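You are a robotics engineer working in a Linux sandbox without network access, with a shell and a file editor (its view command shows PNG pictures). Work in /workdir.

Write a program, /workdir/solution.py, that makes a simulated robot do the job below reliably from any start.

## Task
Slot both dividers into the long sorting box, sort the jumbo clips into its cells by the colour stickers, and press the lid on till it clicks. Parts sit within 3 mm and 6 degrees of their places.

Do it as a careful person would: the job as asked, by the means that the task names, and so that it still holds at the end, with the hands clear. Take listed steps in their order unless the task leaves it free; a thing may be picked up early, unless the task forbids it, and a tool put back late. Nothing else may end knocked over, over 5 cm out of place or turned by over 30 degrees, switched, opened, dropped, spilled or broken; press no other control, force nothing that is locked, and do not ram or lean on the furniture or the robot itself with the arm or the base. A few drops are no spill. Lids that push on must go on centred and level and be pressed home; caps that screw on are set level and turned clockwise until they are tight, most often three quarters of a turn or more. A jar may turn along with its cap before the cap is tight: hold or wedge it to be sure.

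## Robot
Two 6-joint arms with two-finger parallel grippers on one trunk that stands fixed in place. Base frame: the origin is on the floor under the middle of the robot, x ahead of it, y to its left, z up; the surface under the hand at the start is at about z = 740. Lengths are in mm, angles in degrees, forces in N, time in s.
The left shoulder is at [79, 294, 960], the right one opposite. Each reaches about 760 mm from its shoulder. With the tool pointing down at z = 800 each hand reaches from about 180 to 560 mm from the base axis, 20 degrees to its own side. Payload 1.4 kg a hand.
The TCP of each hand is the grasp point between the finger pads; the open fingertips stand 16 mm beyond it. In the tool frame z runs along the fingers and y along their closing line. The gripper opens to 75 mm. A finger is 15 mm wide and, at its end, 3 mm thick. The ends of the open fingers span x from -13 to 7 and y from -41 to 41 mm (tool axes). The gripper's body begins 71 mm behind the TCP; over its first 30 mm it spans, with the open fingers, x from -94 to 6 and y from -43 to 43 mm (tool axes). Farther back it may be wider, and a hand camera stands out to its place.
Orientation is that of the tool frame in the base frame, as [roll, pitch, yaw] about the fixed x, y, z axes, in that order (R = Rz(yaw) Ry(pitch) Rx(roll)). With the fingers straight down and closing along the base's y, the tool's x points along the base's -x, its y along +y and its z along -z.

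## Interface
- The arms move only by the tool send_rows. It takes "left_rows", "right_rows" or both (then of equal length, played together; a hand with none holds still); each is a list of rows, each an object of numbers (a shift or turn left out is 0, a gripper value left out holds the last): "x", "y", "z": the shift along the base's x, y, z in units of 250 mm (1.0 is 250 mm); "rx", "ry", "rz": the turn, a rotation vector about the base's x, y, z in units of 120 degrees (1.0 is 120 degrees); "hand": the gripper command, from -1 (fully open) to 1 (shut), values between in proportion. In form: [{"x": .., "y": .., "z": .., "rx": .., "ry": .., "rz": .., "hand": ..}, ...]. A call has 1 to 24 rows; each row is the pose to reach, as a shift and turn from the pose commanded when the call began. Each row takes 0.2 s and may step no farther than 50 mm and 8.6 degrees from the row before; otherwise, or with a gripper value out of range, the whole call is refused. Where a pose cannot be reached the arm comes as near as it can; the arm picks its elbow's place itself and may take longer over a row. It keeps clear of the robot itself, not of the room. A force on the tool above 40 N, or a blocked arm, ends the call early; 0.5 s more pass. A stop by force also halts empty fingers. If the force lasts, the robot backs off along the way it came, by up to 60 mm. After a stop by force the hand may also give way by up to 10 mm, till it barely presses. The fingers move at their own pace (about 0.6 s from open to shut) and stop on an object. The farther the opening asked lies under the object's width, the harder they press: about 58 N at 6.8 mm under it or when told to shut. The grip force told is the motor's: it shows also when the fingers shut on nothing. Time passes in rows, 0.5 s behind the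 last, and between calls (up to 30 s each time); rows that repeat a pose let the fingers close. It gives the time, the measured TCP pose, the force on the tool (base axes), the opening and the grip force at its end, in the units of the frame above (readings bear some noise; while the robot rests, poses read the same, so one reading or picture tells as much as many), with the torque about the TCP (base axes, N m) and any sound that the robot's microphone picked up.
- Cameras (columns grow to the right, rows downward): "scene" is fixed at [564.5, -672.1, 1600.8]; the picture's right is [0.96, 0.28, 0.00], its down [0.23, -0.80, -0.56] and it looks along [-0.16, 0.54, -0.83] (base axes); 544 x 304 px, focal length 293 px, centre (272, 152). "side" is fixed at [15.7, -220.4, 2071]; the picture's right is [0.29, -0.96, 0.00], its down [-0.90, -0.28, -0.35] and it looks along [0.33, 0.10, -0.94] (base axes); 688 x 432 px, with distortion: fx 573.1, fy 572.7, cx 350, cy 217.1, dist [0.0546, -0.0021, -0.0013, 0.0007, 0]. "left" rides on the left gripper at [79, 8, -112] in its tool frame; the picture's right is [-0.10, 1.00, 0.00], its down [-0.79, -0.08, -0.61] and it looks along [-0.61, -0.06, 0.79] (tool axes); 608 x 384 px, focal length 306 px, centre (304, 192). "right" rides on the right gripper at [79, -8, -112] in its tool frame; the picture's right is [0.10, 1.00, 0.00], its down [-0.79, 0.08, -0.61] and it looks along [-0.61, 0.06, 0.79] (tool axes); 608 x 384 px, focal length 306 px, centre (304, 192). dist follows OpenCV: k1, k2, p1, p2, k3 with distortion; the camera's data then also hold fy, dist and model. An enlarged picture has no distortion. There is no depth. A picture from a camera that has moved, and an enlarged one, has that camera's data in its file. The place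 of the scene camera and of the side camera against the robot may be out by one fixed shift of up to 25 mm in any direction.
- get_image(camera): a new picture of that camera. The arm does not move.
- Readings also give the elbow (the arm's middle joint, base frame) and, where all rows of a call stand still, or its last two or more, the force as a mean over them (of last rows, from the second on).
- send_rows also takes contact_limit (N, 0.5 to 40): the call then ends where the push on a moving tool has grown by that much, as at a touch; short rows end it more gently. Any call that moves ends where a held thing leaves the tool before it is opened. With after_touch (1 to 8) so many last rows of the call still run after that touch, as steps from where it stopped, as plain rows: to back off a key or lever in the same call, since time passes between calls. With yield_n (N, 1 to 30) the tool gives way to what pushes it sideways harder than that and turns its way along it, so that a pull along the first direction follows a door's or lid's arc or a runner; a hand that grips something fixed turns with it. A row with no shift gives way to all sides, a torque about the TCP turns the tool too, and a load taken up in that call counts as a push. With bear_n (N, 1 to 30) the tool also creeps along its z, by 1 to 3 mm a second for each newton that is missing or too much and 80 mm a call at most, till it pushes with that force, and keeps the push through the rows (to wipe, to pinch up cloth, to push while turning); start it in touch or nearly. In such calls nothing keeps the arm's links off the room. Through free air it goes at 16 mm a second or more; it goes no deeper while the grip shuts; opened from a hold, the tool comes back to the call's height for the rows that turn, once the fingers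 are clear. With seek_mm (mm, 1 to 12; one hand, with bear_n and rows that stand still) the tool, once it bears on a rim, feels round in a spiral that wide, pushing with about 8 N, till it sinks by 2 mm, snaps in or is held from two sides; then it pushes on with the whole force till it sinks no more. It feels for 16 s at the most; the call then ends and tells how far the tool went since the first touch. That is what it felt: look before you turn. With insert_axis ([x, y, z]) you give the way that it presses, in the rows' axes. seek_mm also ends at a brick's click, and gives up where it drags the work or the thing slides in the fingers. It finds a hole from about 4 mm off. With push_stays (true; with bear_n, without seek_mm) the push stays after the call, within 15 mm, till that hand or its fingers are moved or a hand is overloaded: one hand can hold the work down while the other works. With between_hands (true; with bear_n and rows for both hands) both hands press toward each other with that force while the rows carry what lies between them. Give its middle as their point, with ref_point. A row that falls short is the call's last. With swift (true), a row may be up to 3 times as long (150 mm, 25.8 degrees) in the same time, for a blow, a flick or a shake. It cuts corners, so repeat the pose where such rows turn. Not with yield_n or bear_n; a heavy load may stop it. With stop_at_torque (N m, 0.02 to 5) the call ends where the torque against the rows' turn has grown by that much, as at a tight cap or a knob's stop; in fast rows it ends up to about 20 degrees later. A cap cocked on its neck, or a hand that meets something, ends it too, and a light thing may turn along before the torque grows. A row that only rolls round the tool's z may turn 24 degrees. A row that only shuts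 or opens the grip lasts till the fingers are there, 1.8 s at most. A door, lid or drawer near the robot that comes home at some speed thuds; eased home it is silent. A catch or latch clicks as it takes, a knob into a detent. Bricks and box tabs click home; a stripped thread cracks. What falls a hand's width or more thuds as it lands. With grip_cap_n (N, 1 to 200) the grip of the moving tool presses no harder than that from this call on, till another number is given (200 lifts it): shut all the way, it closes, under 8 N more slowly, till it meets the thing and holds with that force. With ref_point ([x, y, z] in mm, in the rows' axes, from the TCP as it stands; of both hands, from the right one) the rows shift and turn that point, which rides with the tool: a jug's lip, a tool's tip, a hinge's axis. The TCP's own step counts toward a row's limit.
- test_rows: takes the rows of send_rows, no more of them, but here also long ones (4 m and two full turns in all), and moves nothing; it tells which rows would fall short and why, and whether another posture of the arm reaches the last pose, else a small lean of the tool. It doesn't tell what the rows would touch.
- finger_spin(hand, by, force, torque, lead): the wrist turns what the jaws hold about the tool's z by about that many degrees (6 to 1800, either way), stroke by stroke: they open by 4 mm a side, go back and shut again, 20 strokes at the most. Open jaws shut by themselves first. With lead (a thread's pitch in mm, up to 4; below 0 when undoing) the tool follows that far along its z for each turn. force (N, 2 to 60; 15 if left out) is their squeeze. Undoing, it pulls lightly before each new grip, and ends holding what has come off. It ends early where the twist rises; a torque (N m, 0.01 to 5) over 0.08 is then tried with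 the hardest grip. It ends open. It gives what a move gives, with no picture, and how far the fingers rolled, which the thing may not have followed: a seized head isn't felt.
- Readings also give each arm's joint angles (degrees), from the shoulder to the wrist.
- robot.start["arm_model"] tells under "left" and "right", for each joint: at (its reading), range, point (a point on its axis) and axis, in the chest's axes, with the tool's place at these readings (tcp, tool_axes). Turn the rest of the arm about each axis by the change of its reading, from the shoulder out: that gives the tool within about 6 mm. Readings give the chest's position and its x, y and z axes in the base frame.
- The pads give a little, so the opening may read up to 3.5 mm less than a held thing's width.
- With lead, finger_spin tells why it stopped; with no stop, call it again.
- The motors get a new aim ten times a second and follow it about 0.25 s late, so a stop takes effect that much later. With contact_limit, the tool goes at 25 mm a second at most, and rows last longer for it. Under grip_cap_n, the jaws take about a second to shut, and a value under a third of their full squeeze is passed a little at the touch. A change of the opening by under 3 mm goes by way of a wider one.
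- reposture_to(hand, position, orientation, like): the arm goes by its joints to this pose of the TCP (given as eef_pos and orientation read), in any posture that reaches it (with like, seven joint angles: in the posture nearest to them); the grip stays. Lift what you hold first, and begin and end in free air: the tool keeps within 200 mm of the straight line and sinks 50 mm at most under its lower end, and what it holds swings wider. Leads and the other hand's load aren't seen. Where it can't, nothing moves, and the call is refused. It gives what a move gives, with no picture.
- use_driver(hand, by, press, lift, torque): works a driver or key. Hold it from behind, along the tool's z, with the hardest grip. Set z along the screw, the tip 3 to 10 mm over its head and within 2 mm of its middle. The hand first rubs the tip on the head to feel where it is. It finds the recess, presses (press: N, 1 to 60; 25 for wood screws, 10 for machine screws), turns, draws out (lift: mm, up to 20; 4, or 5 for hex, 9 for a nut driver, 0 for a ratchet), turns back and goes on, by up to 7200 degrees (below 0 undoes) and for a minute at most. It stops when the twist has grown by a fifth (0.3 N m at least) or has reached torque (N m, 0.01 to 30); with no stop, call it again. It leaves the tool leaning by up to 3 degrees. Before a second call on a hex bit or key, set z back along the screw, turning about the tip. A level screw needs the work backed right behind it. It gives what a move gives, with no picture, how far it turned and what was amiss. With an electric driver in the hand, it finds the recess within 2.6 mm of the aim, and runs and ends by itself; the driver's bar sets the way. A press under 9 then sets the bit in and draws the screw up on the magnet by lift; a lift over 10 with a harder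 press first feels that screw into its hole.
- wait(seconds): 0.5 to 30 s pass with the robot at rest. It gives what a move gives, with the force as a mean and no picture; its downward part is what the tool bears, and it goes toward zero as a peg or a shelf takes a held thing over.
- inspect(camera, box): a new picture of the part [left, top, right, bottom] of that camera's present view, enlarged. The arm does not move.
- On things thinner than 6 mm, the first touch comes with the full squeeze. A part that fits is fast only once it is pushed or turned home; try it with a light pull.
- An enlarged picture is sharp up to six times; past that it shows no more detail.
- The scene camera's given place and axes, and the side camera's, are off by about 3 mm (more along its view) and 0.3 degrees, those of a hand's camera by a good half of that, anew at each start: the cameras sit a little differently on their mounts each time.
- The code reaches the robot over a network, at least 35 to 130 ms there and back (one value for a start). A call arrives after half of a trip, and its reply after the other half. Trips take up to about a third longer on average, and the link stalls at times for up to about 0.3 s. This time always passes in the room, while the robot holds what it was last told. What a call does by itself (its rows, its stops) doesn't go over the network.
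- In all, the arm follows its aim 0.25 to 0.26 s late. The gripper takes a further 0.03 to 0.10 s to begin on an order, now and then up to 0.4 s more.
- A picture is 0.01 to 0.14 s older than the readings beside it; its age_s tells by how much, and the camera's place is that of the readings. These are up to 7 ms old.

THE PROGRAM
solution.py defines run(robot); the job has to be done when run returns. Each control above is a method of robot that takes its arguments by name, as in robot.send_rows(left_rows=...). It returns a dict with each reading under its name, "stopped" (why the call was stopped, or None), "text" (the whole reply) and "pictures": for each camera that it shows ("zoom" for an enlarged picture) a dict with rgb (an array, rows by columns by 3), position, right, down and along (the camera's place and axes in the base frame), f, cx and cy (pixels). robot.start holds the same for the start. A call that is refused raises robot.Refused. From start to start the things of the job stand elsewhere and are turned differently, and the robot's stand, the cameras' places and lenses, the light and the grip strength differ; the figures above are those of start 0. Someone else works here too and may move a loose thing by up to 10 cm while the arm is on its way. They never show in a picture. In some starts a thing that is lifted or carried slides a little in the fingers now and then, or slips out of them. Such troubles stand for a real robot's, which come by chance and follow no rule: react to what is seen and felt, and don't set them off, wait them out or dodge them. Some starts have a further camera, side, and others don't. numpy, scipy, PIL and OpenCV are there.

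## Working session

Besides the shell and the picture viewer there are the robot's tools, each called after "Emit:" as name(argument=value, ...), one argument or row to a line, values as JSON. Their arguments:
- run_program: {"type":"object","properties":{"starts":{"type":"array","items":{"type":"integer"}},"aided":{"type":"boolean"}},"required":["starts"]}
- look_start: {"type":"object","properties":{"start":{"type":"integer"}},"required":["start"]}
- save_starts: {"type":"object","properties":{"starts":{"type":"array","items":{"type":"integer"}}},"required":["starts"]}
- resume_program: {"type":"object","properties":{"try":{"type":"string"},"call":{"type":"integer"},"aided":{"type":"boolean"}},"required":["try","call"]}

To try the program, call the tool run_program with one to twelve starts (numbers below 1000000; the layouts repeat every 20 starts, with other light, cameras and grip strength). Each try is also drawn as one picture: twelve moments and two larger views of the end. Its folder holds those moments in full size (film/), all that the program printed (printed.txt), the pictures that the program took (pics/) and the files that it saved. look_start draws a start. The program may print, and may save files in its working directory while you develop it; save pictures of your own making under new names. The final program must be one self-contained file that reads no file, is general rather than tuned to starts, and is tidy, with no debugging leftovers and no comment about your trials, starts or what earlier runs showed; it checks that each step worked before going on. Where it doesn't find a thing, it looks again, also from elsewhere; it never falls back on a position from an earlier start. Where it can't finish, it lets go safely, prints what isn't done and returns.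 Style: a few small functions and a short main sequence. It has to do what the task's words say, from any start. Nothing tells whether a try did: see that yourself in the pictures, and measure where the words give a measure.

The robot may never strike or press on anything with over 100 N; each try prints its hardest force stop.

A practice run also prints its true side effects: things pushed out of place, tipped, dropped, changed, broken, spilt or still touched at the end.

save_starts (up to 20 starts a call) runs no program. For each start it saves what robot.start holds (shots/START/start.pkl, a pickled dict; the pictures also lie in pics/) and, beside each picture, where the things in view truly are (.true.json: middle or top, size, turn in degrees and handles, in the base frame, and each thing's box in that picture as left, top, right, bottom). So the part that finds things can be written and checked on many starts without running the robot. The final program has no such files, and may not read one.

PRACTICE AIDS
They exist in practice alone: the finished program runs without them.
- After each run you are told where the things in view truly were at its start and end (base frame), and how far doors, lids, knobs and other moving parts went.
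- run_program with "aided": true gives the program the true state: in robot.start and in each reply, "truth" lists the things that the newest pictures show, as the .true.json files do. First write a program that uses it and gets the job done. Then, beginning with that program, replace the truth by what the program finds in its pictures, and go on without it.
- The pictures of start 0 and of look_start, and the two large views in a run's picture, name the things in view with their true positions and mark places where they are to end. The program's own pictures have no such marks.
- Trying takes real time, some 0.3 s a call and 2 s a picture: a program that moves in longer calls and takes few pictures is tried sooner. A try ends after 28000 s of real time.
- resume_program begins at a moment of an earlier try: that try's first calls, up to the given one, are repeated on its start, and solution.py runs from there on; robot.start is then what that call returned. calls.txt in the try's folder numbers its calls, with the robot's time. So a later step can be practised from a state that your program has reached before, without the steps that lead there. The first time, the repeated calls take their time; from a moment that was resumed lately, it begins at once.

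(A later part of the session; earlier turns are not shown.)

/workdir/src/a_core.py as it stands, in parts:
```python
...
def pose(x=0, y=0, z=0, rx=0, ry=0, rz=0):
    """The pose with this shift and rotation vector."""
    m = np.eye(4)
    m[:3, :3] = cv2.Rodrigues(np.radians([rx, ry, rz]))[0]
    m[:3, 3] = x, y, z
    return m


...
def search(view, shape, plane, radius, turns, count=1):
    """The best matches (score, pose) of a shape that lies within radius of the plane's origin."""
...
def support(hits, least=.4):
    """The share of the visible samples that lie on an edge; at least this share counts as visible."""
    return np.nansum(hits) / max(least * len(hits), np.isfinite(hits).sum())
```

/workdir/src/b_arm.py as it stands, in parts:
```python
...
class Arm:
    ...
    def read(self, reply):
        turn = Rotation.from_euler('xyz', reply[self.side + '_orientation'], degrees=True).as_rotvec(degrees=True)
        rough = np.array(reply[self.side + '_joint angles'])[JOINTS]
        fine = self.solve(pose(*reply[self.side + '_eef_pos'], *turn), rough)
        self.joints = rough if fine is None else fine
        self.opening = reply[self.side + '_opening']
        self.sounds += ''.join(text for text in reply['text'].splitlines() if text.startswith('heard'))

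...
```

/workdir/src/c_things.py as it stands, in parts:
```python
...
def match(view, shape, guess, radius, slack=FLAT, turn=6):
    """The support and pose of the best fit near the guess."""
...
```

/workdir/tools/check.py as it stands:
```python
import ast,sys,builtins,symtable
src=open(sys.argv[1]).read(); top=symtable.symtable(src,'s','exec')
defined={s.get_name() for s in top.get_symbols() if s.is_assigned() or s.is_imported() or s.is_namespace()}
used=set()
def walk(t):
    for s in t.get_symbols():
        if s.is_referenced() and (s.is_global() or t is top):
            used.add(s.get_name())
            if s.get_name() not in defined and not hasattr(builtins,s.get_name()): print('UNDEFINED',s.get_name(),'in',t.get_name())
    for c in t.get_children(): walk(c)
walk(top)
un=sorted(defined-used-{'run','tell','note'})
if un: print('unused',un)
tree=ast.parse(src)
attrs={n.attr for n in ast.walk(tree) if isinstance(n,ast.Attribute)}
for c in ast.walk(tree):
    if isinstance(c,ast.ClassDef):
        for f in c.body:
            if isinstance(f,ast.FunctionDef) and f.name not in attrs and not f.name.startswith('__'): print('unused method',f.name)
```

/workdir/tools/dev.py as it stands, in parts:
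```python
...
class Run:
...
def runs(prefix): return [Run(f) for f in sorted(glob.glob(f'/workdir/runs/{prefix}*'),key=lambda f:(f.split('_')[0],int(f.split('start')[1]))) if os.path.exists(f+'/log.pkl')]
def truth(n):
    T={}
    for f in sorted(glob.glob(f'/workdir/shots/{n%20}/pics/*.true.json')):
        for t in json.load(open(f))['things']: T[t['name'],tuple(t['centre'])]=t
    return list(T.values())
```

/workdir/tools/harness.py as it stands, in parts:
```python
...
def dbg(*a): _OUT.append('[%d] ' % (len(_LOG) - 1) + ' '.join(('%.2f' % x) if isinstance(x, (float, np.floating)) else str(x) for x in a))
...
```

```bash
cd /workdir && cat src/f_steps.py tools/harness.py tools/build.sh
```

```text
# ---------------------------------------------------------------- taking and letting go


def holding(arm):
    return arm.load is not None and -2.8 < arm.opening - arm.load[1] < 1.5


def check_hold(arm):
    if not holding(arm):
        raise Trouble(f'the {arm.side} hand has no hold')


def lower(arm, drop, step=3):
    """Lowers the hand; gives how far short it has stopped."""
    goal = arm.tool[2, 3] - drop
    arm.slide((0, 0, -drop), step=step)
    return arm.tool[2, 3] - goal


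def take(arm, width, force):
    """Grips the thing of this width that is between the fingers, and lifts it."""
    arm.load = arm.tool, width
    arm.grip(width - 4.5, grip_cap_n=force)
    dbg('took', arm.opening, arm.robot.last[arm.side + '_grasp_force'])
    check_hold(arm)
    rise(arm)
    check_hold(arm)


def release(arm, by):
    arm.grip(arm.load[1] + by)
    arm.load = None
    rise(arm)


def let_go(arm):
    """Frees the hand; what it still holds is put down where it was taken."""
    with suppress(Trouble):
        if holding(arm):
            travel(arm, pose(z=10) @ arm.load[0])
            lower(arm, line_up(arm, lambda: arm.load[0], 10, [(0, 0, TIP)], 1.5))
        if arm.load:
            release(arm, 6)
    with suppress(Trouble):
        rise(arm)


def persist(bench, step, *arguments, between=rise, tries=3):
    """Tries a step till it works."""
    for _ in range(tries - 1):
        try:
            return step(bench, *arguments)
        except Trouble as trouble:
            dbg('TROUBLE', step.__name__, trouble)
            between(bench.arm)
    return step(bench, *arguments)


# ---------------------------------------------------------------- dividers

SLOTS = [pose(x, z=18) for x in (-29.95, 29.95)]    # the tops of the seated dividers, in the box's frame
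DIVIDER_HOLDS = [pose(z=-7) @ stance(lean) for lean in (0, 10, -10, 20, 30)]
DIVIDER_FEET = np.array([(0, -23.5, -18), (0, 23.5, -18)])


def pick_divider(bench, slot):
    """Takes a divider out of the block by its ends; gives the hold."""
    block = bench.find(BLOCK)
    arm, hold = plan(bench.arms, [block @ pose(-25), block @ pose(25), bench.box @ slot], DIVIDER_HOLDS)
    bench.use(arm)
    bench.places['block'] = block = facing(arm, block, hold)[1]
    travel(arm, pose(z=12) @ raised(block @ hold), 66)
    block = bench.track(BLOCK)
    share, divider = max((fit_any_way(arm.view, STANDING, block @ pose(x, z=10), (1, 2, 1, 1, 3, 1))
                          for x in (-25, 25)), key=first)
    dbg('standing', share)
    if share < .62:
        raise Trouble('no divider stands in the block')

    def wanted():
        nonlocal divider
        divider = see(arm, STANDING, level(divider, TABLE + 24), 5, (3, 3, 2, .5, 2, 2))
        return level(divider, divider[2, 3]) @ hold

    lower(arm, line_up(arm, wanted, 12, [(0, -24, TIP), (0, 24, TIP)], 1.5, 60))
    take(arm, 47, 20)
    return hold


def insert_divider(bench, slot, hold):
    """Lowers the held divider between the ribs, trying again where it lands beside them or on the rim."""
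    check_hold(arm := bench.arm)
    slot, held = bench.over_box(slot, hold), inv(hold)
    for _ in range(4):
        check_hold(arm)
        held = inv(arm.tool) @ see(arm, DIVIDER, arm.tool @ held, 7, (3, 1, 3, 3, 8, 3))
        drop = line_up(arm, lambda: bench.track(BOX, 5) @ slot @ inv(held), 21.5, carry(held, DIVIDER_FEET), .55)
        lower(arm, drop - 11, 1.5)
        seat = bench.track(BOX, 5) @ slot
        feet = carry(inv(seat) @ see(arm, DIVIDER, arm.tool @ held, 4, (2, .2, .2, .3, 8, 1), .3), DIVIDER_FEET)
        dbg('FEET', (feet - DIVIDER_FEET).ravel())
        if abs(feet[:, 0]).max() < 2 and feet[:, 2].max() < -3.5:
            return release(arm, 7)
        arm.move(pose(z=22) @ arm.tool, step=8)
    raise Trouble('the divider does not go between the ribs')


def seat_divider(bench, slot, hold):
    """Sees that the divider is down in its slot, and pushes it there if it is not."""
    arm, slot = bench.arm, bench.over_box(slot, hold)
    seat = bench.box @ slot
    view = arm.look(around(seat @ pose(z=-5), 40, 70))
    share, at = max((fit_any_way(view, DIVIDER, seat @ pose(z=z), (.1, .5, 3, 2, .3, .3)) for z in (0, 4, 8)),
                    key=first)
    proud = (carry(inv(seat) @ at, DIVIDER_FEET) - DIVIDER_FEET)[:, 2].max()
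    dbg('SEATED', share, proud, twist(inv(seat) @ at))
    if share < .5 or proud > 1.8:
        lower(arm, 5 + line_up(arm, lambda: bench.track(BOX) @ slot @ pose(z=7) @ hold, 14, [(0, 0, TIP)], 2, 24))
        rise(arm)
        arm.grip(60)
        raise Trouble('the divider does not sit in its slot')


def slot_divider(bench, slot):
    def fetch(bench):
        hold = pick_divider(bench, slot)
        persist(bench, insert_divider, slot, hold)
        return hold

    persist(bench, seat_divider, slot, persist(bench, fetch, between=let_go, tries=4))


# ---------------------------------------------------------------- clips

CLIPS_TO_A_CELL = 2
Clip = namedtuple('Clip', 'at cell')


def clip_holds(at, sides=(0, -8, 8)):
    """Holds for a clip: with flat fingertips on the table, else with their lowest corner under its middle."""
    if at[2, 3] < TABLE + 5:
        return [pose(z=-3) @ stance(lean, side) for side in sides for lean in (0, 7, -7, 14, 22, 30)]
    return [pose(np.sign(lean) * 4.5, z=-3) @ stance(lean, side) for side in sides for lean in (20, 14, 28, -14, -22)]


def cell_of(bench, arm, view, at):
    """The cell whose sticker is nearest in colour to the clip."""
    return int(norm(bench.stickers[arm] - hue(view, at, CLIP_PATH), axis=1).argmin())


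def find_clips(bench, looks):
    """Surveys the table for what may be clips outside the box."""
    bench.find(BOX)
    bench.survey()
    found = [(score, fit_any_way(view, look, at, (5, 5, 1, 1, 1, 5))[1], view)
             for (spot, view), look in product(bench.views, looks)
             for score, at in search(view, look, level(spot, TABLE + 8), 130, range(0, 180, 5), 14) if score > .55]
    clips = []
    for score, at, view in sorted(found, key=first, reverse=True):
        inside = (abs((inv(bench.box) @ at)[:2, 3]) < (90, 26)).all()
        if not inside and all(apart(at, clip.at) > 25 for clip in clips):
            clips.append(Clip(level(at, TABLE + 8), cell_of(bench, bench.arm, view, at)))
            dbg('hint', score, clips[-1].cell, at[:2, 3])
    return clips[:14]


def mouth(cell):
    """Where a clip is let go, in the box's frame: with the fingertips about level with the rim."""
    return pose(*CELLS[cell], RIM + 4)


def route(bench, clip, freed):
    """An arm and hold for a clip and, if no arm reaches both it and its cell, a freed place to pass it on to."""
    arms = sorted(bench.arms, key=lambda arm: arm is not bench.arm)
    with suppress(Trouble):
        return *plan(arms, [clip.at, bench.box @ mouth(clip.cell)], clip_holds(clip.at)), None
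    for place in sorted(freed, key=lambda place: sum(apart(place, other) for other in freed)):
        with suppress(Trouble):
            plan(arms, [place, bench.box @ mouth(clip.cell)], clip_holds(place, [0]))
            return *plan(arms, [clip.at, place], clip_holds(clip.at, (0, -8, 8, -16, 16))), place
    return None, None, None


def pick_clip(arm, at, hold):
    """Picks a clip up by its sides, feeling along it for a groove of the mat; gives the hold that it took."""
    def wanted():
        nonlocal at
        at = see(arm, CLIP, level(at, at[2, 3]), 7)
        return at @ pose(shift) @ hold

    at = facing(arm, at, hold)[1]
    travel(arm, pose(z=22) @ at @ hold, 30)
    for shift in (0, 7, -7):
        short = lower(arm, line_up(arm, wanted, 11, [(0, 0, TIP)], 1.5, 19))
        dbg('short', short)
        if short < 3 or shift < 0:
            break
        arm.move(pose(z=10) @ arm.tool, step=8)
    take(arm, 11, 15)
    return pose(shift) @ hold


def drop_clip(bench, cell, hold):
    """Lets the held clip go in the mouth of its cell."""
    check_hold(arm := bench.arm)
    seat = bench.over_box(mouth(cell), hold)
    held = inv(arm.tool) @ see(arm, CLIP, arm.tool @ inv(hold), 7, (4, .4, 1, 4, 6, 1), 0)
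    shift = pose(-(hold @ held)[0, 3])
    lower(arm, line_up(arm, lambda: bench.track(BOX) @ seat @ shift @ hold, 6, [(0, 0, TIP)], 1.5))
    check_hold(arm)
    release(arm, 4)


def perched(bench, cell):
    """The clip, if it has not sunk into this cell but lies on the box."""
    bench.arm.grip(50)
    rim = bench.track(BOX) @ pose(*CELLS[cell], RIM)
    share, at = match(bench.arm.look(around(rim, 85, 50)), CLIP, rim, 12, (4, 4, 1.5, 8, 8, 5), 30)
    dbg('perched', share); note('cell', rim, cell)
    return [Clip(at, cell)] if share > .72 and at[2, 3] > FLOOR + 12 else []


def move_clip(bench, clip, freed):
    """Takes a clip to its cell or passes it on; gives what is left to do of it."""
    arm, hold, _ = route(bench, clip, freed)
    bench.use(arm)
    travel(arm, raised(facing(arm, clip.at, hold)[1] @ hold), 50)
    at = see(arm, CLIP, clip.at, 30, (5, 5, 8, 1, 1, 5), .62)
    seen = Clip(level(at, at[2, 3]), cell_of(bench, arm, arm.view, at))
    taker, hold, place = route(bench, seen, freed)
    if taker is not arm:
        return [seen]
    dbg('CLIP', seen.cell, np.sort(norm(bench.stickers[arm] - hue(arm.view, at, CLIP_PATH), axis=1))[:2], arm.side, twist(hold @ DOWN)[3:5], at[:3, 3])
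    hold = pick_clip(arm, seen.at, hold)
    if place is None:
        persist(bench, drop_clip, seen.cell, hold)
        bench.sorted.append(seen.cell)
        freed.append(clip.at)
        return perched(bench, seen.cell)
    goal = pose(*(at - clip.at)[:3, 3]) @ facing(arm, place, hold)[1] @ hold
    travel(arm, pose(z=15) @ goal)
    lower(arm, line_up(arm, lambda: goal, 11, [(0, 0, TIP)], 2))
    release(arm, 6)
    return [Clip(place, seen.cell)]


def move_clips(bench, clips, freed):
    """Works through these clips, first those that the working arm can sort by itself."""
    for _ in range(30):
        routes = [(route(bench, clip, freed), clip) for clip in clips]
        ranked = [((place is not None, arm is not bench.arm, apart(clip.at, bench.box)), clip)
                  for (arm, _, place), clip in routes if arm]
        if not ranked:
            return
        clip = min(ranked, key=first)[1]
        clips = [other for other in clips if other is not clip]
        try:
            clips += move_clip(bench, clip, freed)
        except Trouble as trouble:
            dbg('TROUBLE', trouble)
            let_go(bench.arm)


def sort_clips(bench):
    """Sorts clips till each cell has had its own and a survey shows no more."""
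    freed, looks = [], [CLIP]
    for _ in range(5):
        before = len(bench.sorted)
        move_clips(bench, find_clips(bench, looks), freed)
        missing = sum(max(0, CLIPS_TO_A_CELL - bench.sorted.count(cell)) for cell in range(len(CELLS)))
        if not missing and len(bench.sorted) == before:
            return
        looks = CLIP_LOOKS
    if missing:
        raise Trouble(f'{missing} of the clips could not be found or picked up')


# ---------------------------------------------------------------- lid

LID_HOLDS = [pose(-32, z=-5) @ stance(lean) for lean in (14, 22, 30)]
LID_ENDS = np.array([(-92, 0, -9), (92, 0, -9)])
LID_SLACK = (5, 2, 3, 2, 3, 2)
ON_RIM = pose(z=RIM + 9)                            # the lid with its lower edge level with the box's rim


def lid_is_on(bench, depth):
    """Looks if the lid is centred on the box, with both ends at least this far down over the rim."""
    box = bench.track(STICKERS, 14)
    share, lid = max((match(bench.arm.view, LID, box @ pose(z=RIM + z), 5, (2, 2, 3, 2, 2, 1)) for z in (2, 7)),
                     key=first)
    bench.places['lid'] = lid
    misses = carry(inv(box @ ON_RIM) @ lid, LID_ENDS) - LID_ENDS
    dbg('LID', share, misses.ravel()); tell(bench.arm)
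    return share > .6 and abs(misses[:, :2]).max() < 1.5 and misses[:, 2].max() < -depth


def pick_lid(bench):
    """Takes the lid by its sides, from the box if it lies askew there; gives the hold."""
    lid = bench.places.pop('lid', None)
    if lid is None or apart(lid, bench.box) > 40:
        lid = bench.find(LID)
    arm, hold = plan(bench.arms, [lid, bench.box @ ON_RIM], LID_HOLDS)
    bench.use(arm)

    def wanted():
        nonlocal lid
        lid = see(arm, LID, lid, 10, FLAT, .5)
        return lid @ hold

    lid = facing(arm, lid, hold)[1]
    travel(arm, raised(lid @ hold), 75)
    lower(arm, line_up(arm, wanted, 12, [(0, 0, TIP)], 1.3, 68))
    take(arm, 55, 20)
    return hold


def set_lid(bench, hold):
    """Lowers the held lid over the rim, trying again where it catches."""
    check_hold(arm := bench.arm)
    seat, held = bench.over_box(ON_RIM, hold, STICKERS), inv(hold)
    for _ in range(4):
        check_hold(arm)
        held = inv(arm.tool) @ see(arm, LID, arm.tool @ held, 6, LID_SLACK)
        drop = line_up(arm, lambda: bench.track(STICKERS, 5) @ seat @ inv(held), 6, carry(held, LID_ENDS), .6)
        lower(arm, drop + 5, 1.5)
        if lid_is_on(bench, 1.8):
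            return release(arm, 10)
        arm.move(pose(z=22) @ arm.tool, step=6)
    raise Trouble('the lid does not go over the rim')


def press_lid(bench, hold):
    """Presses on the middle of the lid, harder and harder, till it clicks."""
    arm, tips = bench.arm, pose(32, z=-1) @ hold
    seat = bench.over_box(ON_RIM, tips, STICKERS)
    lower(arm, 24 + line_up(arm, lambda: bench.track(STICKERS) @ seat @ pose(5) @ tips, 10, [(0, 0, TIP)], 3, 36))
    for _ in range(6):
        lower(arm, 7)
        if clicked(bench):
            break
    lower(arm, 4)
    rise(arm)
    travel(arm, raised(bench.box @ seat @ hold), 75)


def clicked(bench):
    return any(sound in arm.sounds for arm in bench.arms for sound in ('snap', 'click'))


def close_lid(bench):
    def put_on(bench):
        hold = pick_lid(bench)
        persist(bench, set_lid, hold)
        if not (lid_is_on(bench, 4.5) or clicked(bench)):
            raise Trouble('the lid lies askew')
        return hold

    def press(bench, hold):
        press_lid(bench, hold)
        if not (clicked(bench) and lid_is_on(bench, 5)):
            raise Trouble('the lid has not clicked home')

    for arm in bench.arms:
        arm.sounds = ''
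    persist(bench, press, persist(bench, put_on, between=let_go, tries=4))


# ---------------------------------------------------------------- the job


def get_ready(bench):
    for arm in bench.arms:
        arm.find_fingers()
    bench.survey()
    persist(bench, Bench.calibrate)


def run(robot):
    bench = Bench(robot)
    steps = [('finding the box', get_ready), ('first divider', slot_divider, SLOTS[0]),
             ('second divider', slot_divider, SLOTS[1]), ('clips', sort_clips), ('lid', close_lid)]
    for done, (_, step, *arguments) in enumerate(steps):
        try:
            step(bench, *arguments)
        except Trouble as trouble:
            let_go(bench.arm)
            print(f'Not done: {", ".join(map(first, steps[done:]))} ({trouble}).')
            break
    else:
        print('The dividers are in, the clips are sorted and the lid has clicked on.')
    with suppress(Trouble):
        bench.use(None)


# ======== dev harness ========
import pickle as _pk, traceback as _tb, sys as _sys
np.set_printoptions(precision=2, suppress=True, linewidth=200)
_LOG, _FITS, _OUT, _VIEWS, _NOTES = [], [], [], {}, []
def dbg(*a): _OUT.append('[%d] ' % (len(_LOG) - 1) + ' '.join(('%.2f' % x) if isinstance(x, (float, np.floating)) else str(x) for x in a))
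def note(*a): _NOTES.append((len(_LOG) - 1, *a))
def _slim(r): return {**r, 'pictures': {k: {a: b for a, b in p.items() if a != 'rgb'} for k, p in r['pictures'].items()}}
class _Rec:
    def __init__(s, robot):
        s.r = robot; s.start = robot.start; s.Refused = robot.Refused; _LOG.append(('start', {}, _slim(robot.start))); s.last = robot.start
    def __getattr__(s, n):
        f = getattr(s.r, n)
        def g(**k):
            r = f(**k); _LOG.append((n, k, _slim(r))); s.last = r
            for p in r['pictures'].values(): p['call'] = len(_LOG) - 1
            if r['stopped']: dbg('STOPPED', r['stopped'])
            for l in r['text'].split('\n'):
                if 'sound' in l or 'heard' in l or 'click' in l: dbg('SOUND', l)
            return r
        return g
_init = View.__init__
def _vinit(s, picture, *a): _init(s, picture, *a); s.call = picture.get('call', 0); _VIEWS[s.call] = a
View.__init__ = _vinit
_fit = fit
_fe = find_edges
_LAST = [0]
def find_edges(v, s, o, *a): _LAST[0] = o; return _fe(v, s, o, *a)
def fit(view, shape, *a, **k):
    m, hits = _fit(view, shape, *a, **k); outline = _LAST[0]
    _FITS.append((view.call, shape.name, view.project(carry(m, outline[:, 0])).astype(np.float32), hits.astype(np.float16), m, view.camera))
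    return m, hits
_run = run
def run(robot):
    try: _run(_Rec(robot))
    except Exception: dbg(_tb.format_exc()); print('CRASH', _tb.format_exc()[-200:])
    finally:
        _pk.dump((_LOG, _FITS, _VIEWS, _NOTES), open('log.pkl', 'wb')); open('dbg.txt', 'w').write('\n'.join(_OUT) + '\n')
def tell(arm):
    r = arm.robot.last
    if r.get('truth'):
        T = r['truth']['things'] if isinstance(r['truth'], dict) else r['truth']
        dbg('TRUE', [(t['name'][-7:], t['centre'], t['yaw'], t['tilt'], t.get('foot_top_z')) for t in T if 'long' in t['name']])
cd /workdir; cat src/*.py tools/harness.py > solution.py; python tools/check.py solution.py
```

```bash
cd /workdir; cat tools/dev.py tools/show.py tools/judge.py
```

```text
dbg=note=lambda *a:None
import glob,json,pickle,sys,os
for _f in sorted(glob.glob('/workdir/src/*.py')): exec(open(_f).read())
sys.path.insert(0,'/workdir/tools'); from mont import mont
np.set_printoptions(precision=2, suppress=True, linewidth=200)
def load(run,call):
    f=glob.glob(f'/workdir/runs/{run}/pics/{call:03d}_*.png')[0]; j=json.load(open(f[:-4]+'.json')); j['rgb']=cv2.imread(f)[:,:,::-1]; return j
def cam(j):
    m=np.eye(4); m[:3,:3]=Rotation.from_matrix(np.transpose([j[k] for k in('right','down','along')])).as_matrix(); m[:3,3]=j['position']; return m
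def draw(view,items,k=2):
    im=cv2.resize(np.nan_to_num(view.rgb,nan=60).astype(np.uint8)[:,:,::-1],None,fx=k,fy=k,interpolation=cv2.INTER_CUBIC)
    for sh,m,hits in items:
        outline=sh.outline((inv(m)@view.camera)[:3,3])
        for p,h in zip(view.project(carry(m,outline[:,0])),hits if hits is not None else np.ones(len(outline))):
            if abs(p).max()<5000: cv2.circle(im,tuple((((p+.5)*k-.5)*8).round().astype(int).tolist()),10,(0,255,0) if h==1 else (0,0,255) if h==0 else (255,0,255),-1,cv2.LINE_AA,3)
    return im
class Fake:
    def __init__(s,n=0): s.start=pickle.load(open(f'/workdir/shots/{n}/start.pkl','rb'))
class Run:
    def __init__(s,name):
        s.name=name.rstrip('/').split('/')[-1]; s.log,s.fits,s.views,s.notes=pickle.load(open(f'/workdir/runs/{s.name}/log.pkl','rb'))
        s.num=dict(zip([i for i,l in enumerate(s.log) if i and l[2]['pictures']],sorted({int(os.path.basename(f).split('_')[0]) for f in glob.glob(f'/workdir/runs/{s.name}/pics/*.png')}-{0})))
    def view(s,call):
        v=View(load(s.name,s.num[call]),*s.views[call]); v.call=call; return v
def runs(prefix): return [Run(f) for f in sorted(glob.glob(f'/workdir/runs/{prefix}*'),key=lambda f:(f.split('_')[0],int(f.split('start')[1]))) if os.path.exists(f+'/log.pkl')]
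def truth(n):
    T={}
    for f in sorted(glob.glob(f'/workdir/shots/{n%20}/pics/*.true.json')):
        for t in json.load(open(f))['things']: T[t['name'],tuple(t['centre'])]=t
    return list(T.values())
exec(open('/workdir/tools/dev.py').read())
def shot(r,c,over=True):
    im=load(r.name,r.num[c])['rgb'][:,:,::-1].copy()
    best={}
    for f in r.fits:
        if f[0]==c and over:
            k=(f[1],tuple((f[4][:2,3]/25).round())); 
            if k not in best or support(f[3].astype(float))>=support(best[k][3].astype(float)): best[k]=f
    for f in best.values():
        for p,h in zip(f[2],f[3]):
            if abs(p).max()<5000: cv2.circle(im,tuple((p*8).round().astype(int).tolist()),5,(0,255,0) if h==1 else (0,0,255) if h==0 else (255,0,255),-1,cv2.LINE_AA,3)
    return im
if __name__=='__main__':
    ims=[];L=[];over=True
    for a in sys.argv[2:]:
        if 'start' in a: r=Run(a); continue
        if a=='raw': over=not over; continue
        for c in ([max(c for c in r.num if c<=int(a))] if '-' not in a else [c for c in r.num if int(a.split('-')[0])<=c<=int(a.split('-')[1])]):
            ims.append(shot(r,c,over)); L.append(f'{r.name} {c}')
    cols=int(sys.argv[1]); mont(ims,'/workdir/tmp/a.png',cols,size={4:(480,303),5:(384,243),6:(320,202)}.get(cols,(608,384)),labels=L)
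"""python tools/judge.py PREFIX: verdict of each run from the truth at its end (aided log) and its troubles."""
exec(open('/workdir/tools/dev.py').read())
import re
def track(r):
    last={}
    for i,(n,k,rep) in enumerate(r.log):
        for t in rep.get('truth') or []: last.setdefault(t['name'],{}).setdefault(i,[]).append(t)
    return last
for r in runs(sys.argv[1]):
    d=open(f'/workdir/runs/{r.name}/dbg.txt').read()
    print('==',r.name,len(r.log),open(f'/workdir/runs/{r.name}/printed.txt').read().strip()[-110:] if 'clicked on' not in open(f'/workdir/runs/{r.name}/printed.txt').read() else 'done')
    prev=''
    for l in d.split('\n'):
        if 'TROUBLE' in l or 'Error' in l: print('   ',re.sub(r'; the commanded.*|stopped in row|the right arm was stopped|the left arm was stopped','',l)[:100],'<-',prev[:75])
        if 'STOPPED' not in l: prev=l
```

View /workdir/start0/pics/000_side.png

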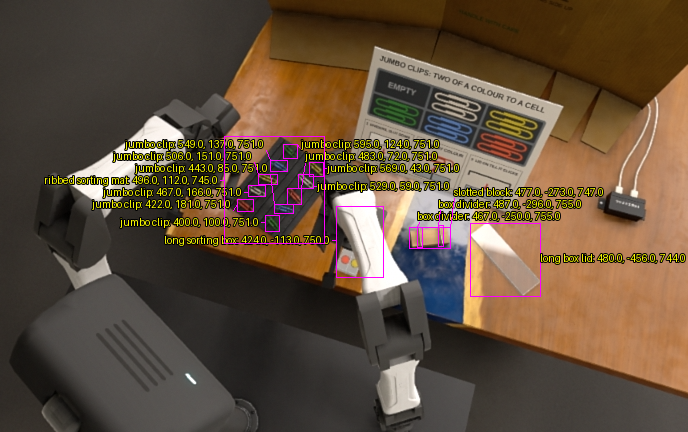

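```bash
cd /workdir && cat tmp/body2.py; ls tmp | head -100; ls runs | tail -20; python - <<'E'
exec(open('tools/dev.py').read())
for t in truth(0): print({k:v for k,v in t.items() if k!='box'})
E
```

```text
exec(open('/workdir/tools/dev.py').read())
D=pickle.load(open('tmp/body.pkl','rb'))
T=np.array([d[0] for d in D]);W=np.array([d[1] for d in D]); S=np.array([[1,1 if d[3]=='right' else -1,1] for d in D])
def gaps(x,nt):
    P=x[3:].reshape(-1,4); out=[]
    for i,p in enumerate(P):
        M=T if i<nt else W
        for s in (-1,1):
            c=M[:,:3,:3]@(p[:3]*[1,s,1])+M[:,:3,3]
            q=np.c_[c[:,0]-120,abs(c[:,1])-x[1],np.maximum(x[0]-c[:,2],c[:,2]-x[2])]
            out.append(norm(q.clip(0),axis=1)+q.max(1).clip(None,0)-p[3])
    return np.array(out)
rng=np.random.default_rng(0)
for P,nt in (([[-85,95,-90,10],[0,95,-90,10],[110,20,-150,10]],3),([[-85,95,-90,10],[0,95,-90,10],[110,20,-150,10],[0,30,-220,30]],3),([[-85,95,-90,10],[0,95,-90,10],[110,20,-150,10],[-60,30,-160,10],[0,30,-220,30]],4)):
    P=np.array(P,float)
    best=min((least_squares(lambda x:np.r_[gaps(x,nt).min(0),(x[:3]-[880,400,960])/20,(x[6::4]-15)/4],np.r_[880,400,960,(P+rng.normal(0,15,P.shape)*[1,1,1,0]).ravel()],loss='soft_l1',max_nfev=80) for _ in range(8)),key=lambda s:s.cost)
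    g=gaps(best.x,nt).min(0); print(nt,best.cost,np.percentile(g,[0,2,10,50,90,98,100]),best.x[:3]);print(best.x[3:].reshape(-1,4).round().tolist(),np.bincount(gaps(best.x,nt).argmin(0)//2))
for i in np.argsort(-abs(g))[:8]: print(g[i].round(),np.round(D[i][2]),D[i][3],T[i][0,3].round())
Ms.pkl
a.png
b.png
body.pkl
body.py
body2.py
exp.py
exp10.py
exp14.py
exp16.py
m_left0.png
m_left1.png
m_right0.png
m_right1.png
m_scene0.png
m_scene1.png
m_side0.png
m_side1.png
q.py
q2.py
sv.py
t.py
truths.py
011_start12
012_start12
012_start16
012_start7
013_start12
013_start16
013_start7
014_start12
014_start16
014_start7
014_start9
015_start100
015_start101
015_start102
015_start103
015_start104
015_start105
015_start106
015_start108
016_start100
{'name': 'long sorting box', 'centre': [424.0, -113.0, 750.0], 'size': [180.0, 51.0, 21.0], 'yaw': 176.0, 'tilt': 0, 'foot_top_z': [740.0, 761.0]}
{'name': 'box divider', 'centre': [467.0, -250.0, 755.0], 'size': [2.0, 47.0, 18.0], 'yaw': -67.0, 'tilt': 2, 'foot_top_z': [746.0, 764.0]}
{'name': 'box divider', 'centre': [487.0, -296.0, 755.0], 'size': [2.0, 47.0, 18.0], 'yaw': -67.0, 'tilt': 2, 'foot_top_z': [746.0, 764.0]}
{'name': 'jumbo clip', 'centre': [422.0, 181.0, 751.0], 'size': [50.0, 11.0, 2.0], 'yaw': -111.0, 'tilt': 0, 'foot_top_z': [750.0, 752.0]}
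{'name': 'jumbo clip', 'centre': [400.0, 100.0, 751.0], 'size': [50.0, 11.0, 2.0], 'yaw': 59.0, 'tilt': 0, 'foot_top_z': [750.0, 752.0]}
{'name': 'jumbo clip', 'centre': [467.0, 166.0, 751.0], 'size': [50.0, 11.0, 2.0], 'yaw': -103.0, 'tilt': 0, 'foot_top_z': [750.0, 752.0]}
{'name': 'jumbo clip', 'centre': [443.0, 85.0, 751.0], 'size': [50.0, 11.0, 2.0], 'yaw': 90.0, 'tilt': 0, 'foot_top_z': [750.0, 752.0]}
{'name': 'jumbo clip', 'centre': [506.0, 151.0, 751.0], 'size': [50.0, 11.0, 2.0], 'yaw': -95.0, 'tilt': 0, 'foot_top_z': [750.0, 752.0]}
{'name': 'jumbo clip', 'centre': [483.0, 72.0, 751.0], 'size': [50.0, 11.0, 2.0], 'yaw': 60.0, 'tilt': 0, 'foot_top_z': [750.0, 752.0]}
{'name': 'jumbo clip', 'centre': [549.0, 137.0, 751.0], 'size': [50.0, 11.0, 2.0], 'yaw': 75.0, 'tilt': 0, 'foot_top_z': [750.0, 752.0]}
{'name': 'jumbo clip', 'centre': [529.0, 59.0, 751.0], 'size': [50.0, 11.0, 2.0], 'yaw': -116.0, 'tilt': 0, 'foot_top_z': [750.0, 752.0]}
{'name': 'jumbo clip', 'centre': [595.0, 124.0, 751.0], 'size': [50.0, 11.0, 2.0], 'yaw': -116.0, 'tilt': 0, 'foot_top_z': [750.0, 752.0]}
{'name': 'jumbo clip', 'centre': [569.0, 43.0, 751.0], 'size': [50.0, 11.0, 2.0], 'yaw': -116.0, 'tilt': 0, 'foot_top_z': [750.0, 752.0]}
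{'name': 'long box lid', 'centre': [480.0, -456.0, 744.0], 'size': [184.0, 55.0, 9.0], 'yaw': -126.0, 'tilt': 0, 'foot_top_z': [740.0, 749.0]}
{'name': 'ribbed sorting mat', 'centre': [496.0, 112.0, 745.0], 'size': [180.0, 230.0, 10.0], 'yaw': -107.0, 'tilt': 0, 'foot_top_z': [740.0, 750.0]}
{'name': 'slotted block', 'centre': [477.0, -273.0, 747.0], 'size': [90.0, 40.0, 14.0], 'yaw': -67.0, 'tilt': 0, 'foot_top_z': [740.0, 754.0]}
```

```bash
cd /workdir && rm -f tmp/a.png; for s in 101 106; do grep "see clip" runs/015_start$s/dbg.txt | cut -c1-22 | head -14 | tr '\n' ' '; echo; done; grep -n "cap" tmp/exp10.py | head; python - <<'E'
import re
c=[]
for s in (101,106,100):
    L=[l for l in open(f'/workdir/runs/015_start{s}/dbg.txt') if 'see clip' in l][:3]
    c+=[f'015_start{s}']+[re.match(r'\[(\d+)',l)[1] for l in L]
import os; os.system('python tools/show.py 3 raw '+' '.join(c))
E
```

```text
[134] see clip 0.89 [  [136] see clip 0.98 [- [138] see clip 1.00 [  [140] see clip 0.98 [  [143] see clip 0.98 [  [145] see clip 0.99 [- [148] see clip 0.97 [- [150] see clip 0.99 [  [152] see clip 0.97 [  [154] see clip 0.99 [- [156] see clip 0.98 [  [162] see clip 0.58 [- [175] see clip 0.98 [  [177] see clip 1.00 [- 
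[151] see clip 0.98 [  [153] see clip 1.00 [- [155] see clip 0.99 [  [157] see clip 1.00 [  [160] see clip 1.00 [- [162] see clip 1.00 [- [164] see clip 1.00 [  [166] see clip 1.00 [  [168] see clip 1.00 [- [170] see clip 1.00 [  [173] see clip 1.00 [- [175] see clip 1.00 [  [177] see clip 1.00 [  [183] see clip 0.72 [  
29:        R.slide((0,0,-drop),step=3); R.grip(0,grip_cap_n=20); dbg('open',R.opening,robot.last['right_grasp_force'],twist(inv(K[0]@rel)@R.tool))
50:        R.slide((0,0,-drop),step=3); wanted(); dbg('at',twist(inv(C[0])@R.tool@inv(hold))); R.grip(0,grip_cap_n=15); dbg('open',R.opening,robot.last['right_grasp_force'])
61:    R.slide((0,0,-drop),step=3); R.grip(0,grip_cap_n=20); dbg('open',R.opening)
```

View /workdir/tmp/a.png

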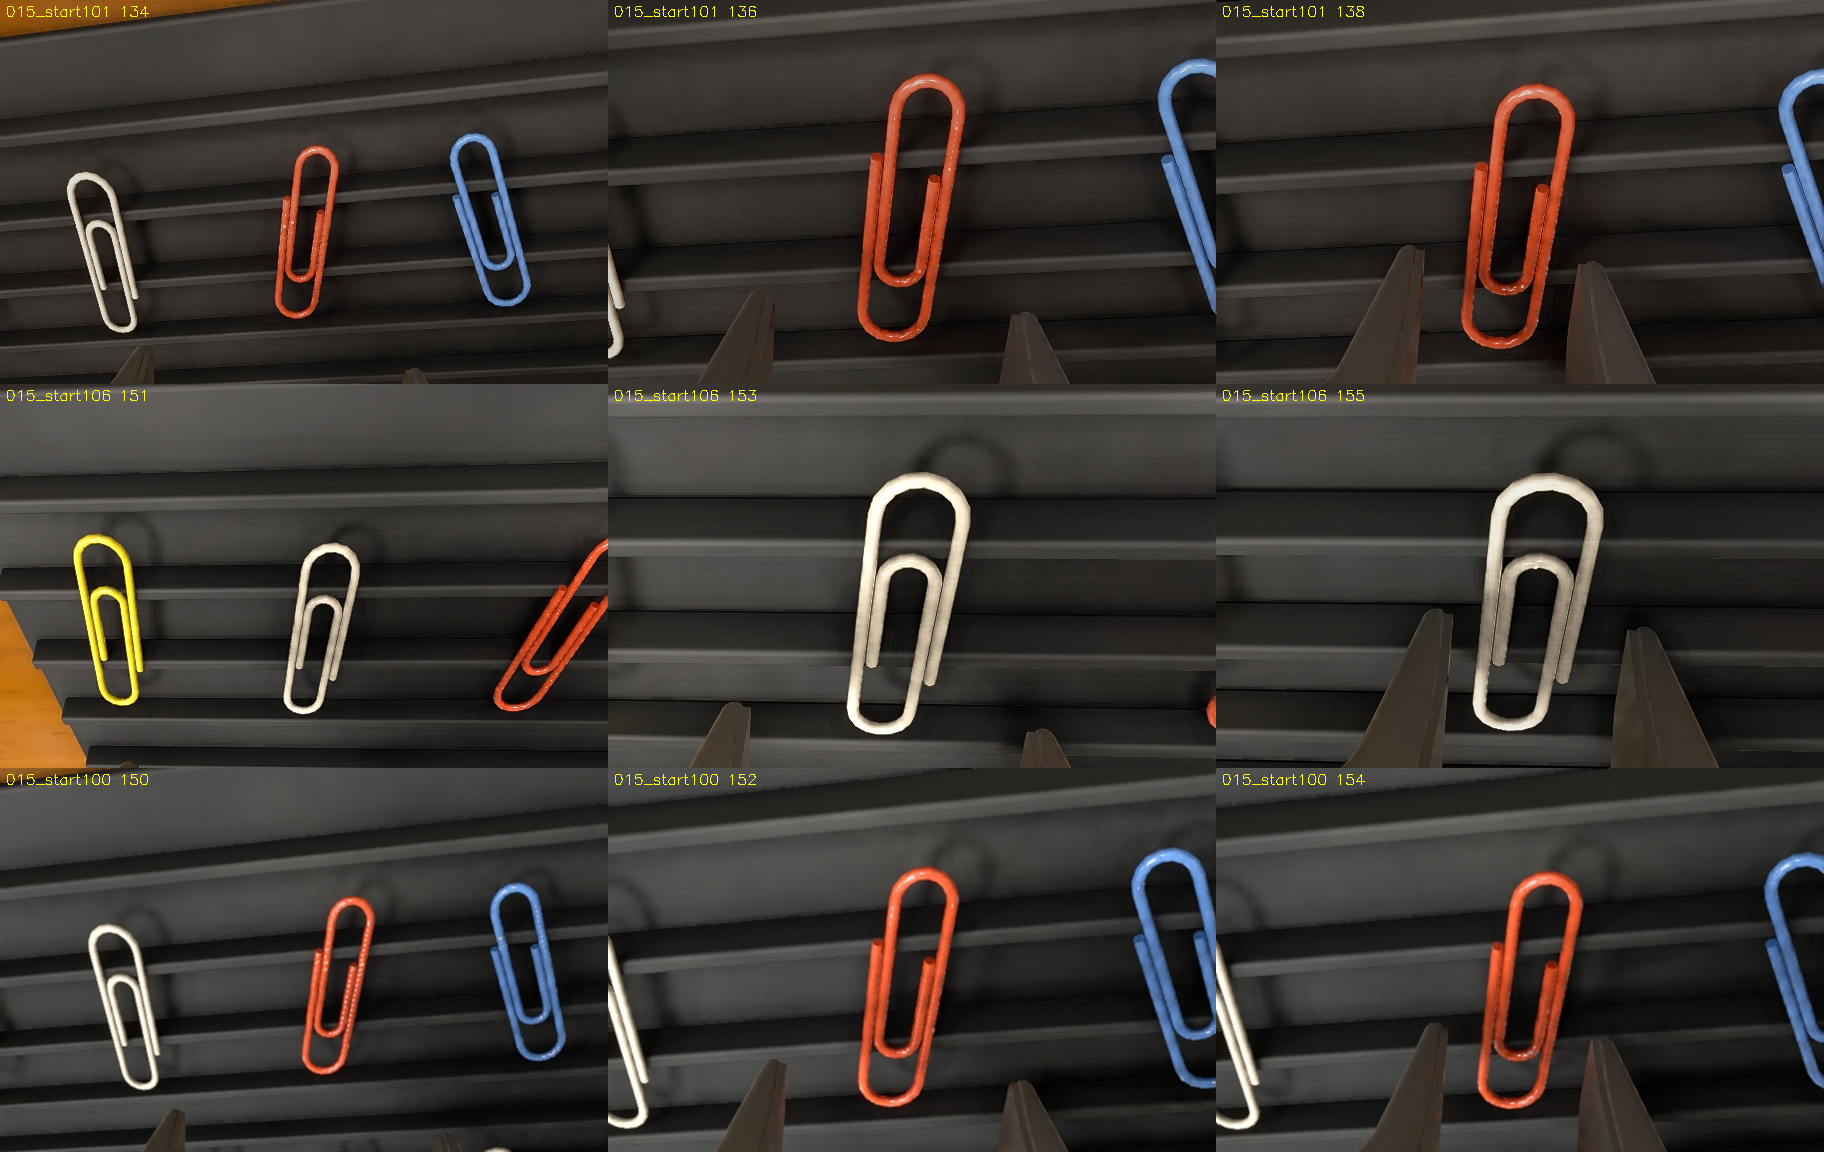

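```bash
cd /workdir && rm -f tmp/a.png; python - <<'E'
import re,os
exec(open('tools/dev.py').read())
c=[]
for s in (101,106):
    r=Run(f'015_start{s}')
    L=[(int(re.match(r'\[(\d+)',l)[1]),float(l.split()[3])) for l in open(f'/workdir/runs/015_start{s}/dbg.txt') if 'see clip' in l]
    for side in ('left','right'): print(s,side,np.array([x for i,x in L if r.log[i][1]['camera']==side])[:45])
    c+=[f'015_start{s}']+[str(i) for i,x in L if .45<x<.62][1:4]
os.system('python tools/show.py 3 raw '+' '.join(c))
E
```

```text
101 left [0.67 0.58 0.66 0.72 0.53 0.71 0.6  0.55 0.73 0.66 0.55 0.72 0.72 0.54]
101 right [0.89 0.98 1.   0.98 0.98 0.99 0.97 0.99 0.97 0.99 0.98 0.58 0.98 1.   0.99 0.98 0.98 0.99 0.99 1.   0.99 0.66 0.99 0.98 1.   1.   0.69 0.86 0.95 0.96 0.95 0.94 0.92 0.96 0.94 0.95 0.91 0.94 0.94
 0.97 1.   1.   0.92 1.   0.98]
106 left [0.69 0.74 0.87 0.88 0.87 0.84 0.93 0.86 0.82 0.82 0.84 0.72 0.73 0.72]
106 right [0.98 1.   0.99 1.   1.   1.   1.   1.   1.   1.   1.   1.   1.   0.72 0.95 0.99 1.   0.99 0.99 0.99 0.98 0.99 0.64 0.99 0.99 0.99 0.99 0.99 1.   0.85 0.9  0.99 0.97 0.96 0.98 0.97 0.96 0.98 0.97
 0.98 0.99 0.78 0.99 1.   0.99]
```

View /workdir/tmp/a.png

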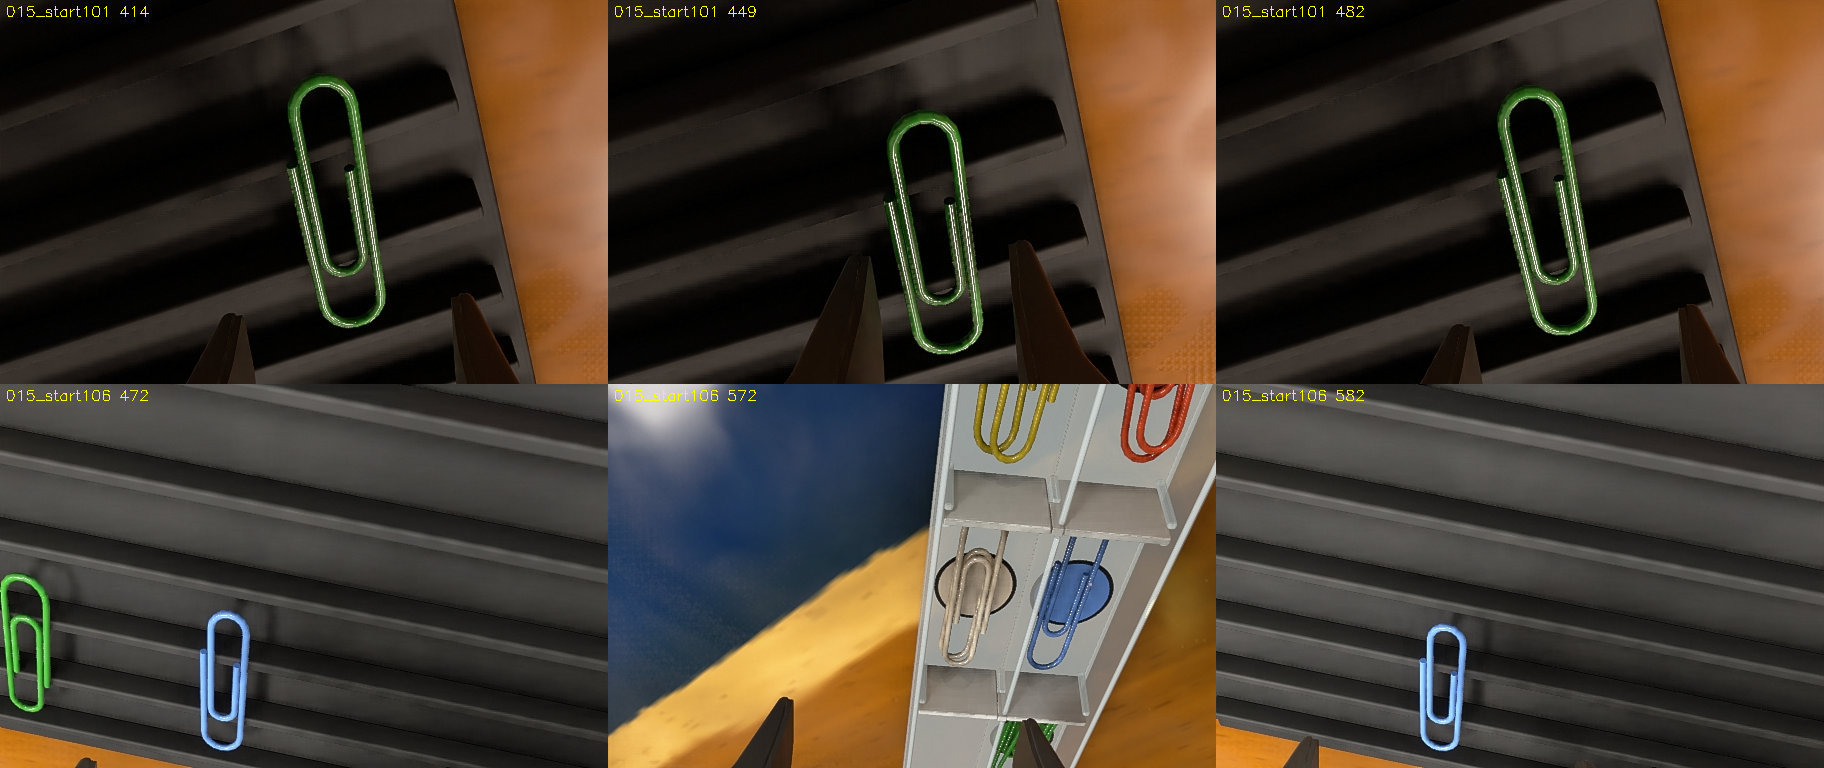

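```bash
cd /workdir
cat > tmp/ds.py <<'E'
exec(open('/workdir/tools/dev.py').read())
import re
D=[]
for r in runs('015'):
    for l in open(f'/workdir/runs/{r.name}/dbg.txt'):
        if 'see clip' in l:
            c=int(re.match(r'\[(\d+)',l)[1]); side=r.log[c][1]['camera']; op=r.log[c-1][2].get(side+'_opening') or r.log[c][2].get(side+'_opening')
            fs=[f for f in r.fits if f[0]==c and f[1]=='clip']; b=max(fs,key=lambda f:support(f[3].astype(float)))
            tw=np.array(re.search(r' \[(.*?)\]',l)[1].split(),float)
            at=b[4] if b[4][2,2]>0 else b[4]@pose(rx=180)
            T=[t for t in r.log[c][2].get('truth') or [] if 'clip' in t['name']]
            d=min([(norm(np.array(t['centre'][:2])-at[:2,3]),t['centre'][2],t['tilt']) for t in T],default=(99,0,0))
            D.append((r.name,c,op,float(l.split()[3]),at,d))
pickle.dump(D,open('tmp/ds.pkl','wb'))
print(len(D))
for lo,hi in((0,13),(13,25),(25,40),(40,80)):
    S=[d for d in D if lo<=d[2]<hi]; print(lo,len(S),np.percentile([d[5][0] for d in S],[10,50,75,90]))
print([(d[0][-3:],d[1],d[3],round(d[5][0]),d[5][1],round(d[4][2,3])) for d in D if d[2]>40 and d[3]<.72 and d[5][0]<25 and d[5][1]>748])
E
python tmp/ds.py
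```

```text
737Traceback (most recent call last):
  File "/workdir/tmp/ds.py", line 17, in <module>
    S=[d for d in D if lo<=d[2]<hi]; print(lo,len(S),np.percentile([d[5][0] for d in S],[10,50,75,90]))
                       ^^^^^^^^^^^
TypeError: '<=' not supported between instances of 'int' and 'NoneType'
```

```bash
cd /workdir && sed -i "s/op=r.log\[c-1\].*$/op=next(r.log[k][2][side+'_opening'] for k in range(c,0,-1) if side+'_opening' in r.log[k][2])/" tmp/ds.py && python tmp/ds.py
```

```text
737
0 75 [ 3.07  6.74 11.58 13.16]
13 417 [ 1.92  7.59 10.73 13.22]
25 87 [ 2.04  7.14 10.9  13.01]
40 158 [  1.93  10.14 159.03 259.5 ]
[('101', 412, 0.67, 7, 751.0, 750), ('101', 445, 0.66, 7, 751.0, 749), ('101', 480, 0.71, 9, 751.0, 750), ('103', 338, 0.56, 1, 751.0, 746), ('103', 509, 0.48, 1, 751.0, 746), ('103', 559, 0.49, 4, 751.0, 744), ('104', 448, 0.68, 6, 751.0, 746), ('105', 432, 0.52, 5, 751.0, 748), ('106', 440, 0.54, 1, 751.0, 753), ('106', 472, 0.61, 1, 751.0, 751), ('106', 582, 0.59, 2, 751.0, 751), ('106', 614, 0.55, 1, 751.0, 753), ('106', 646, 0.54, 3, 751.0, 751)]
```

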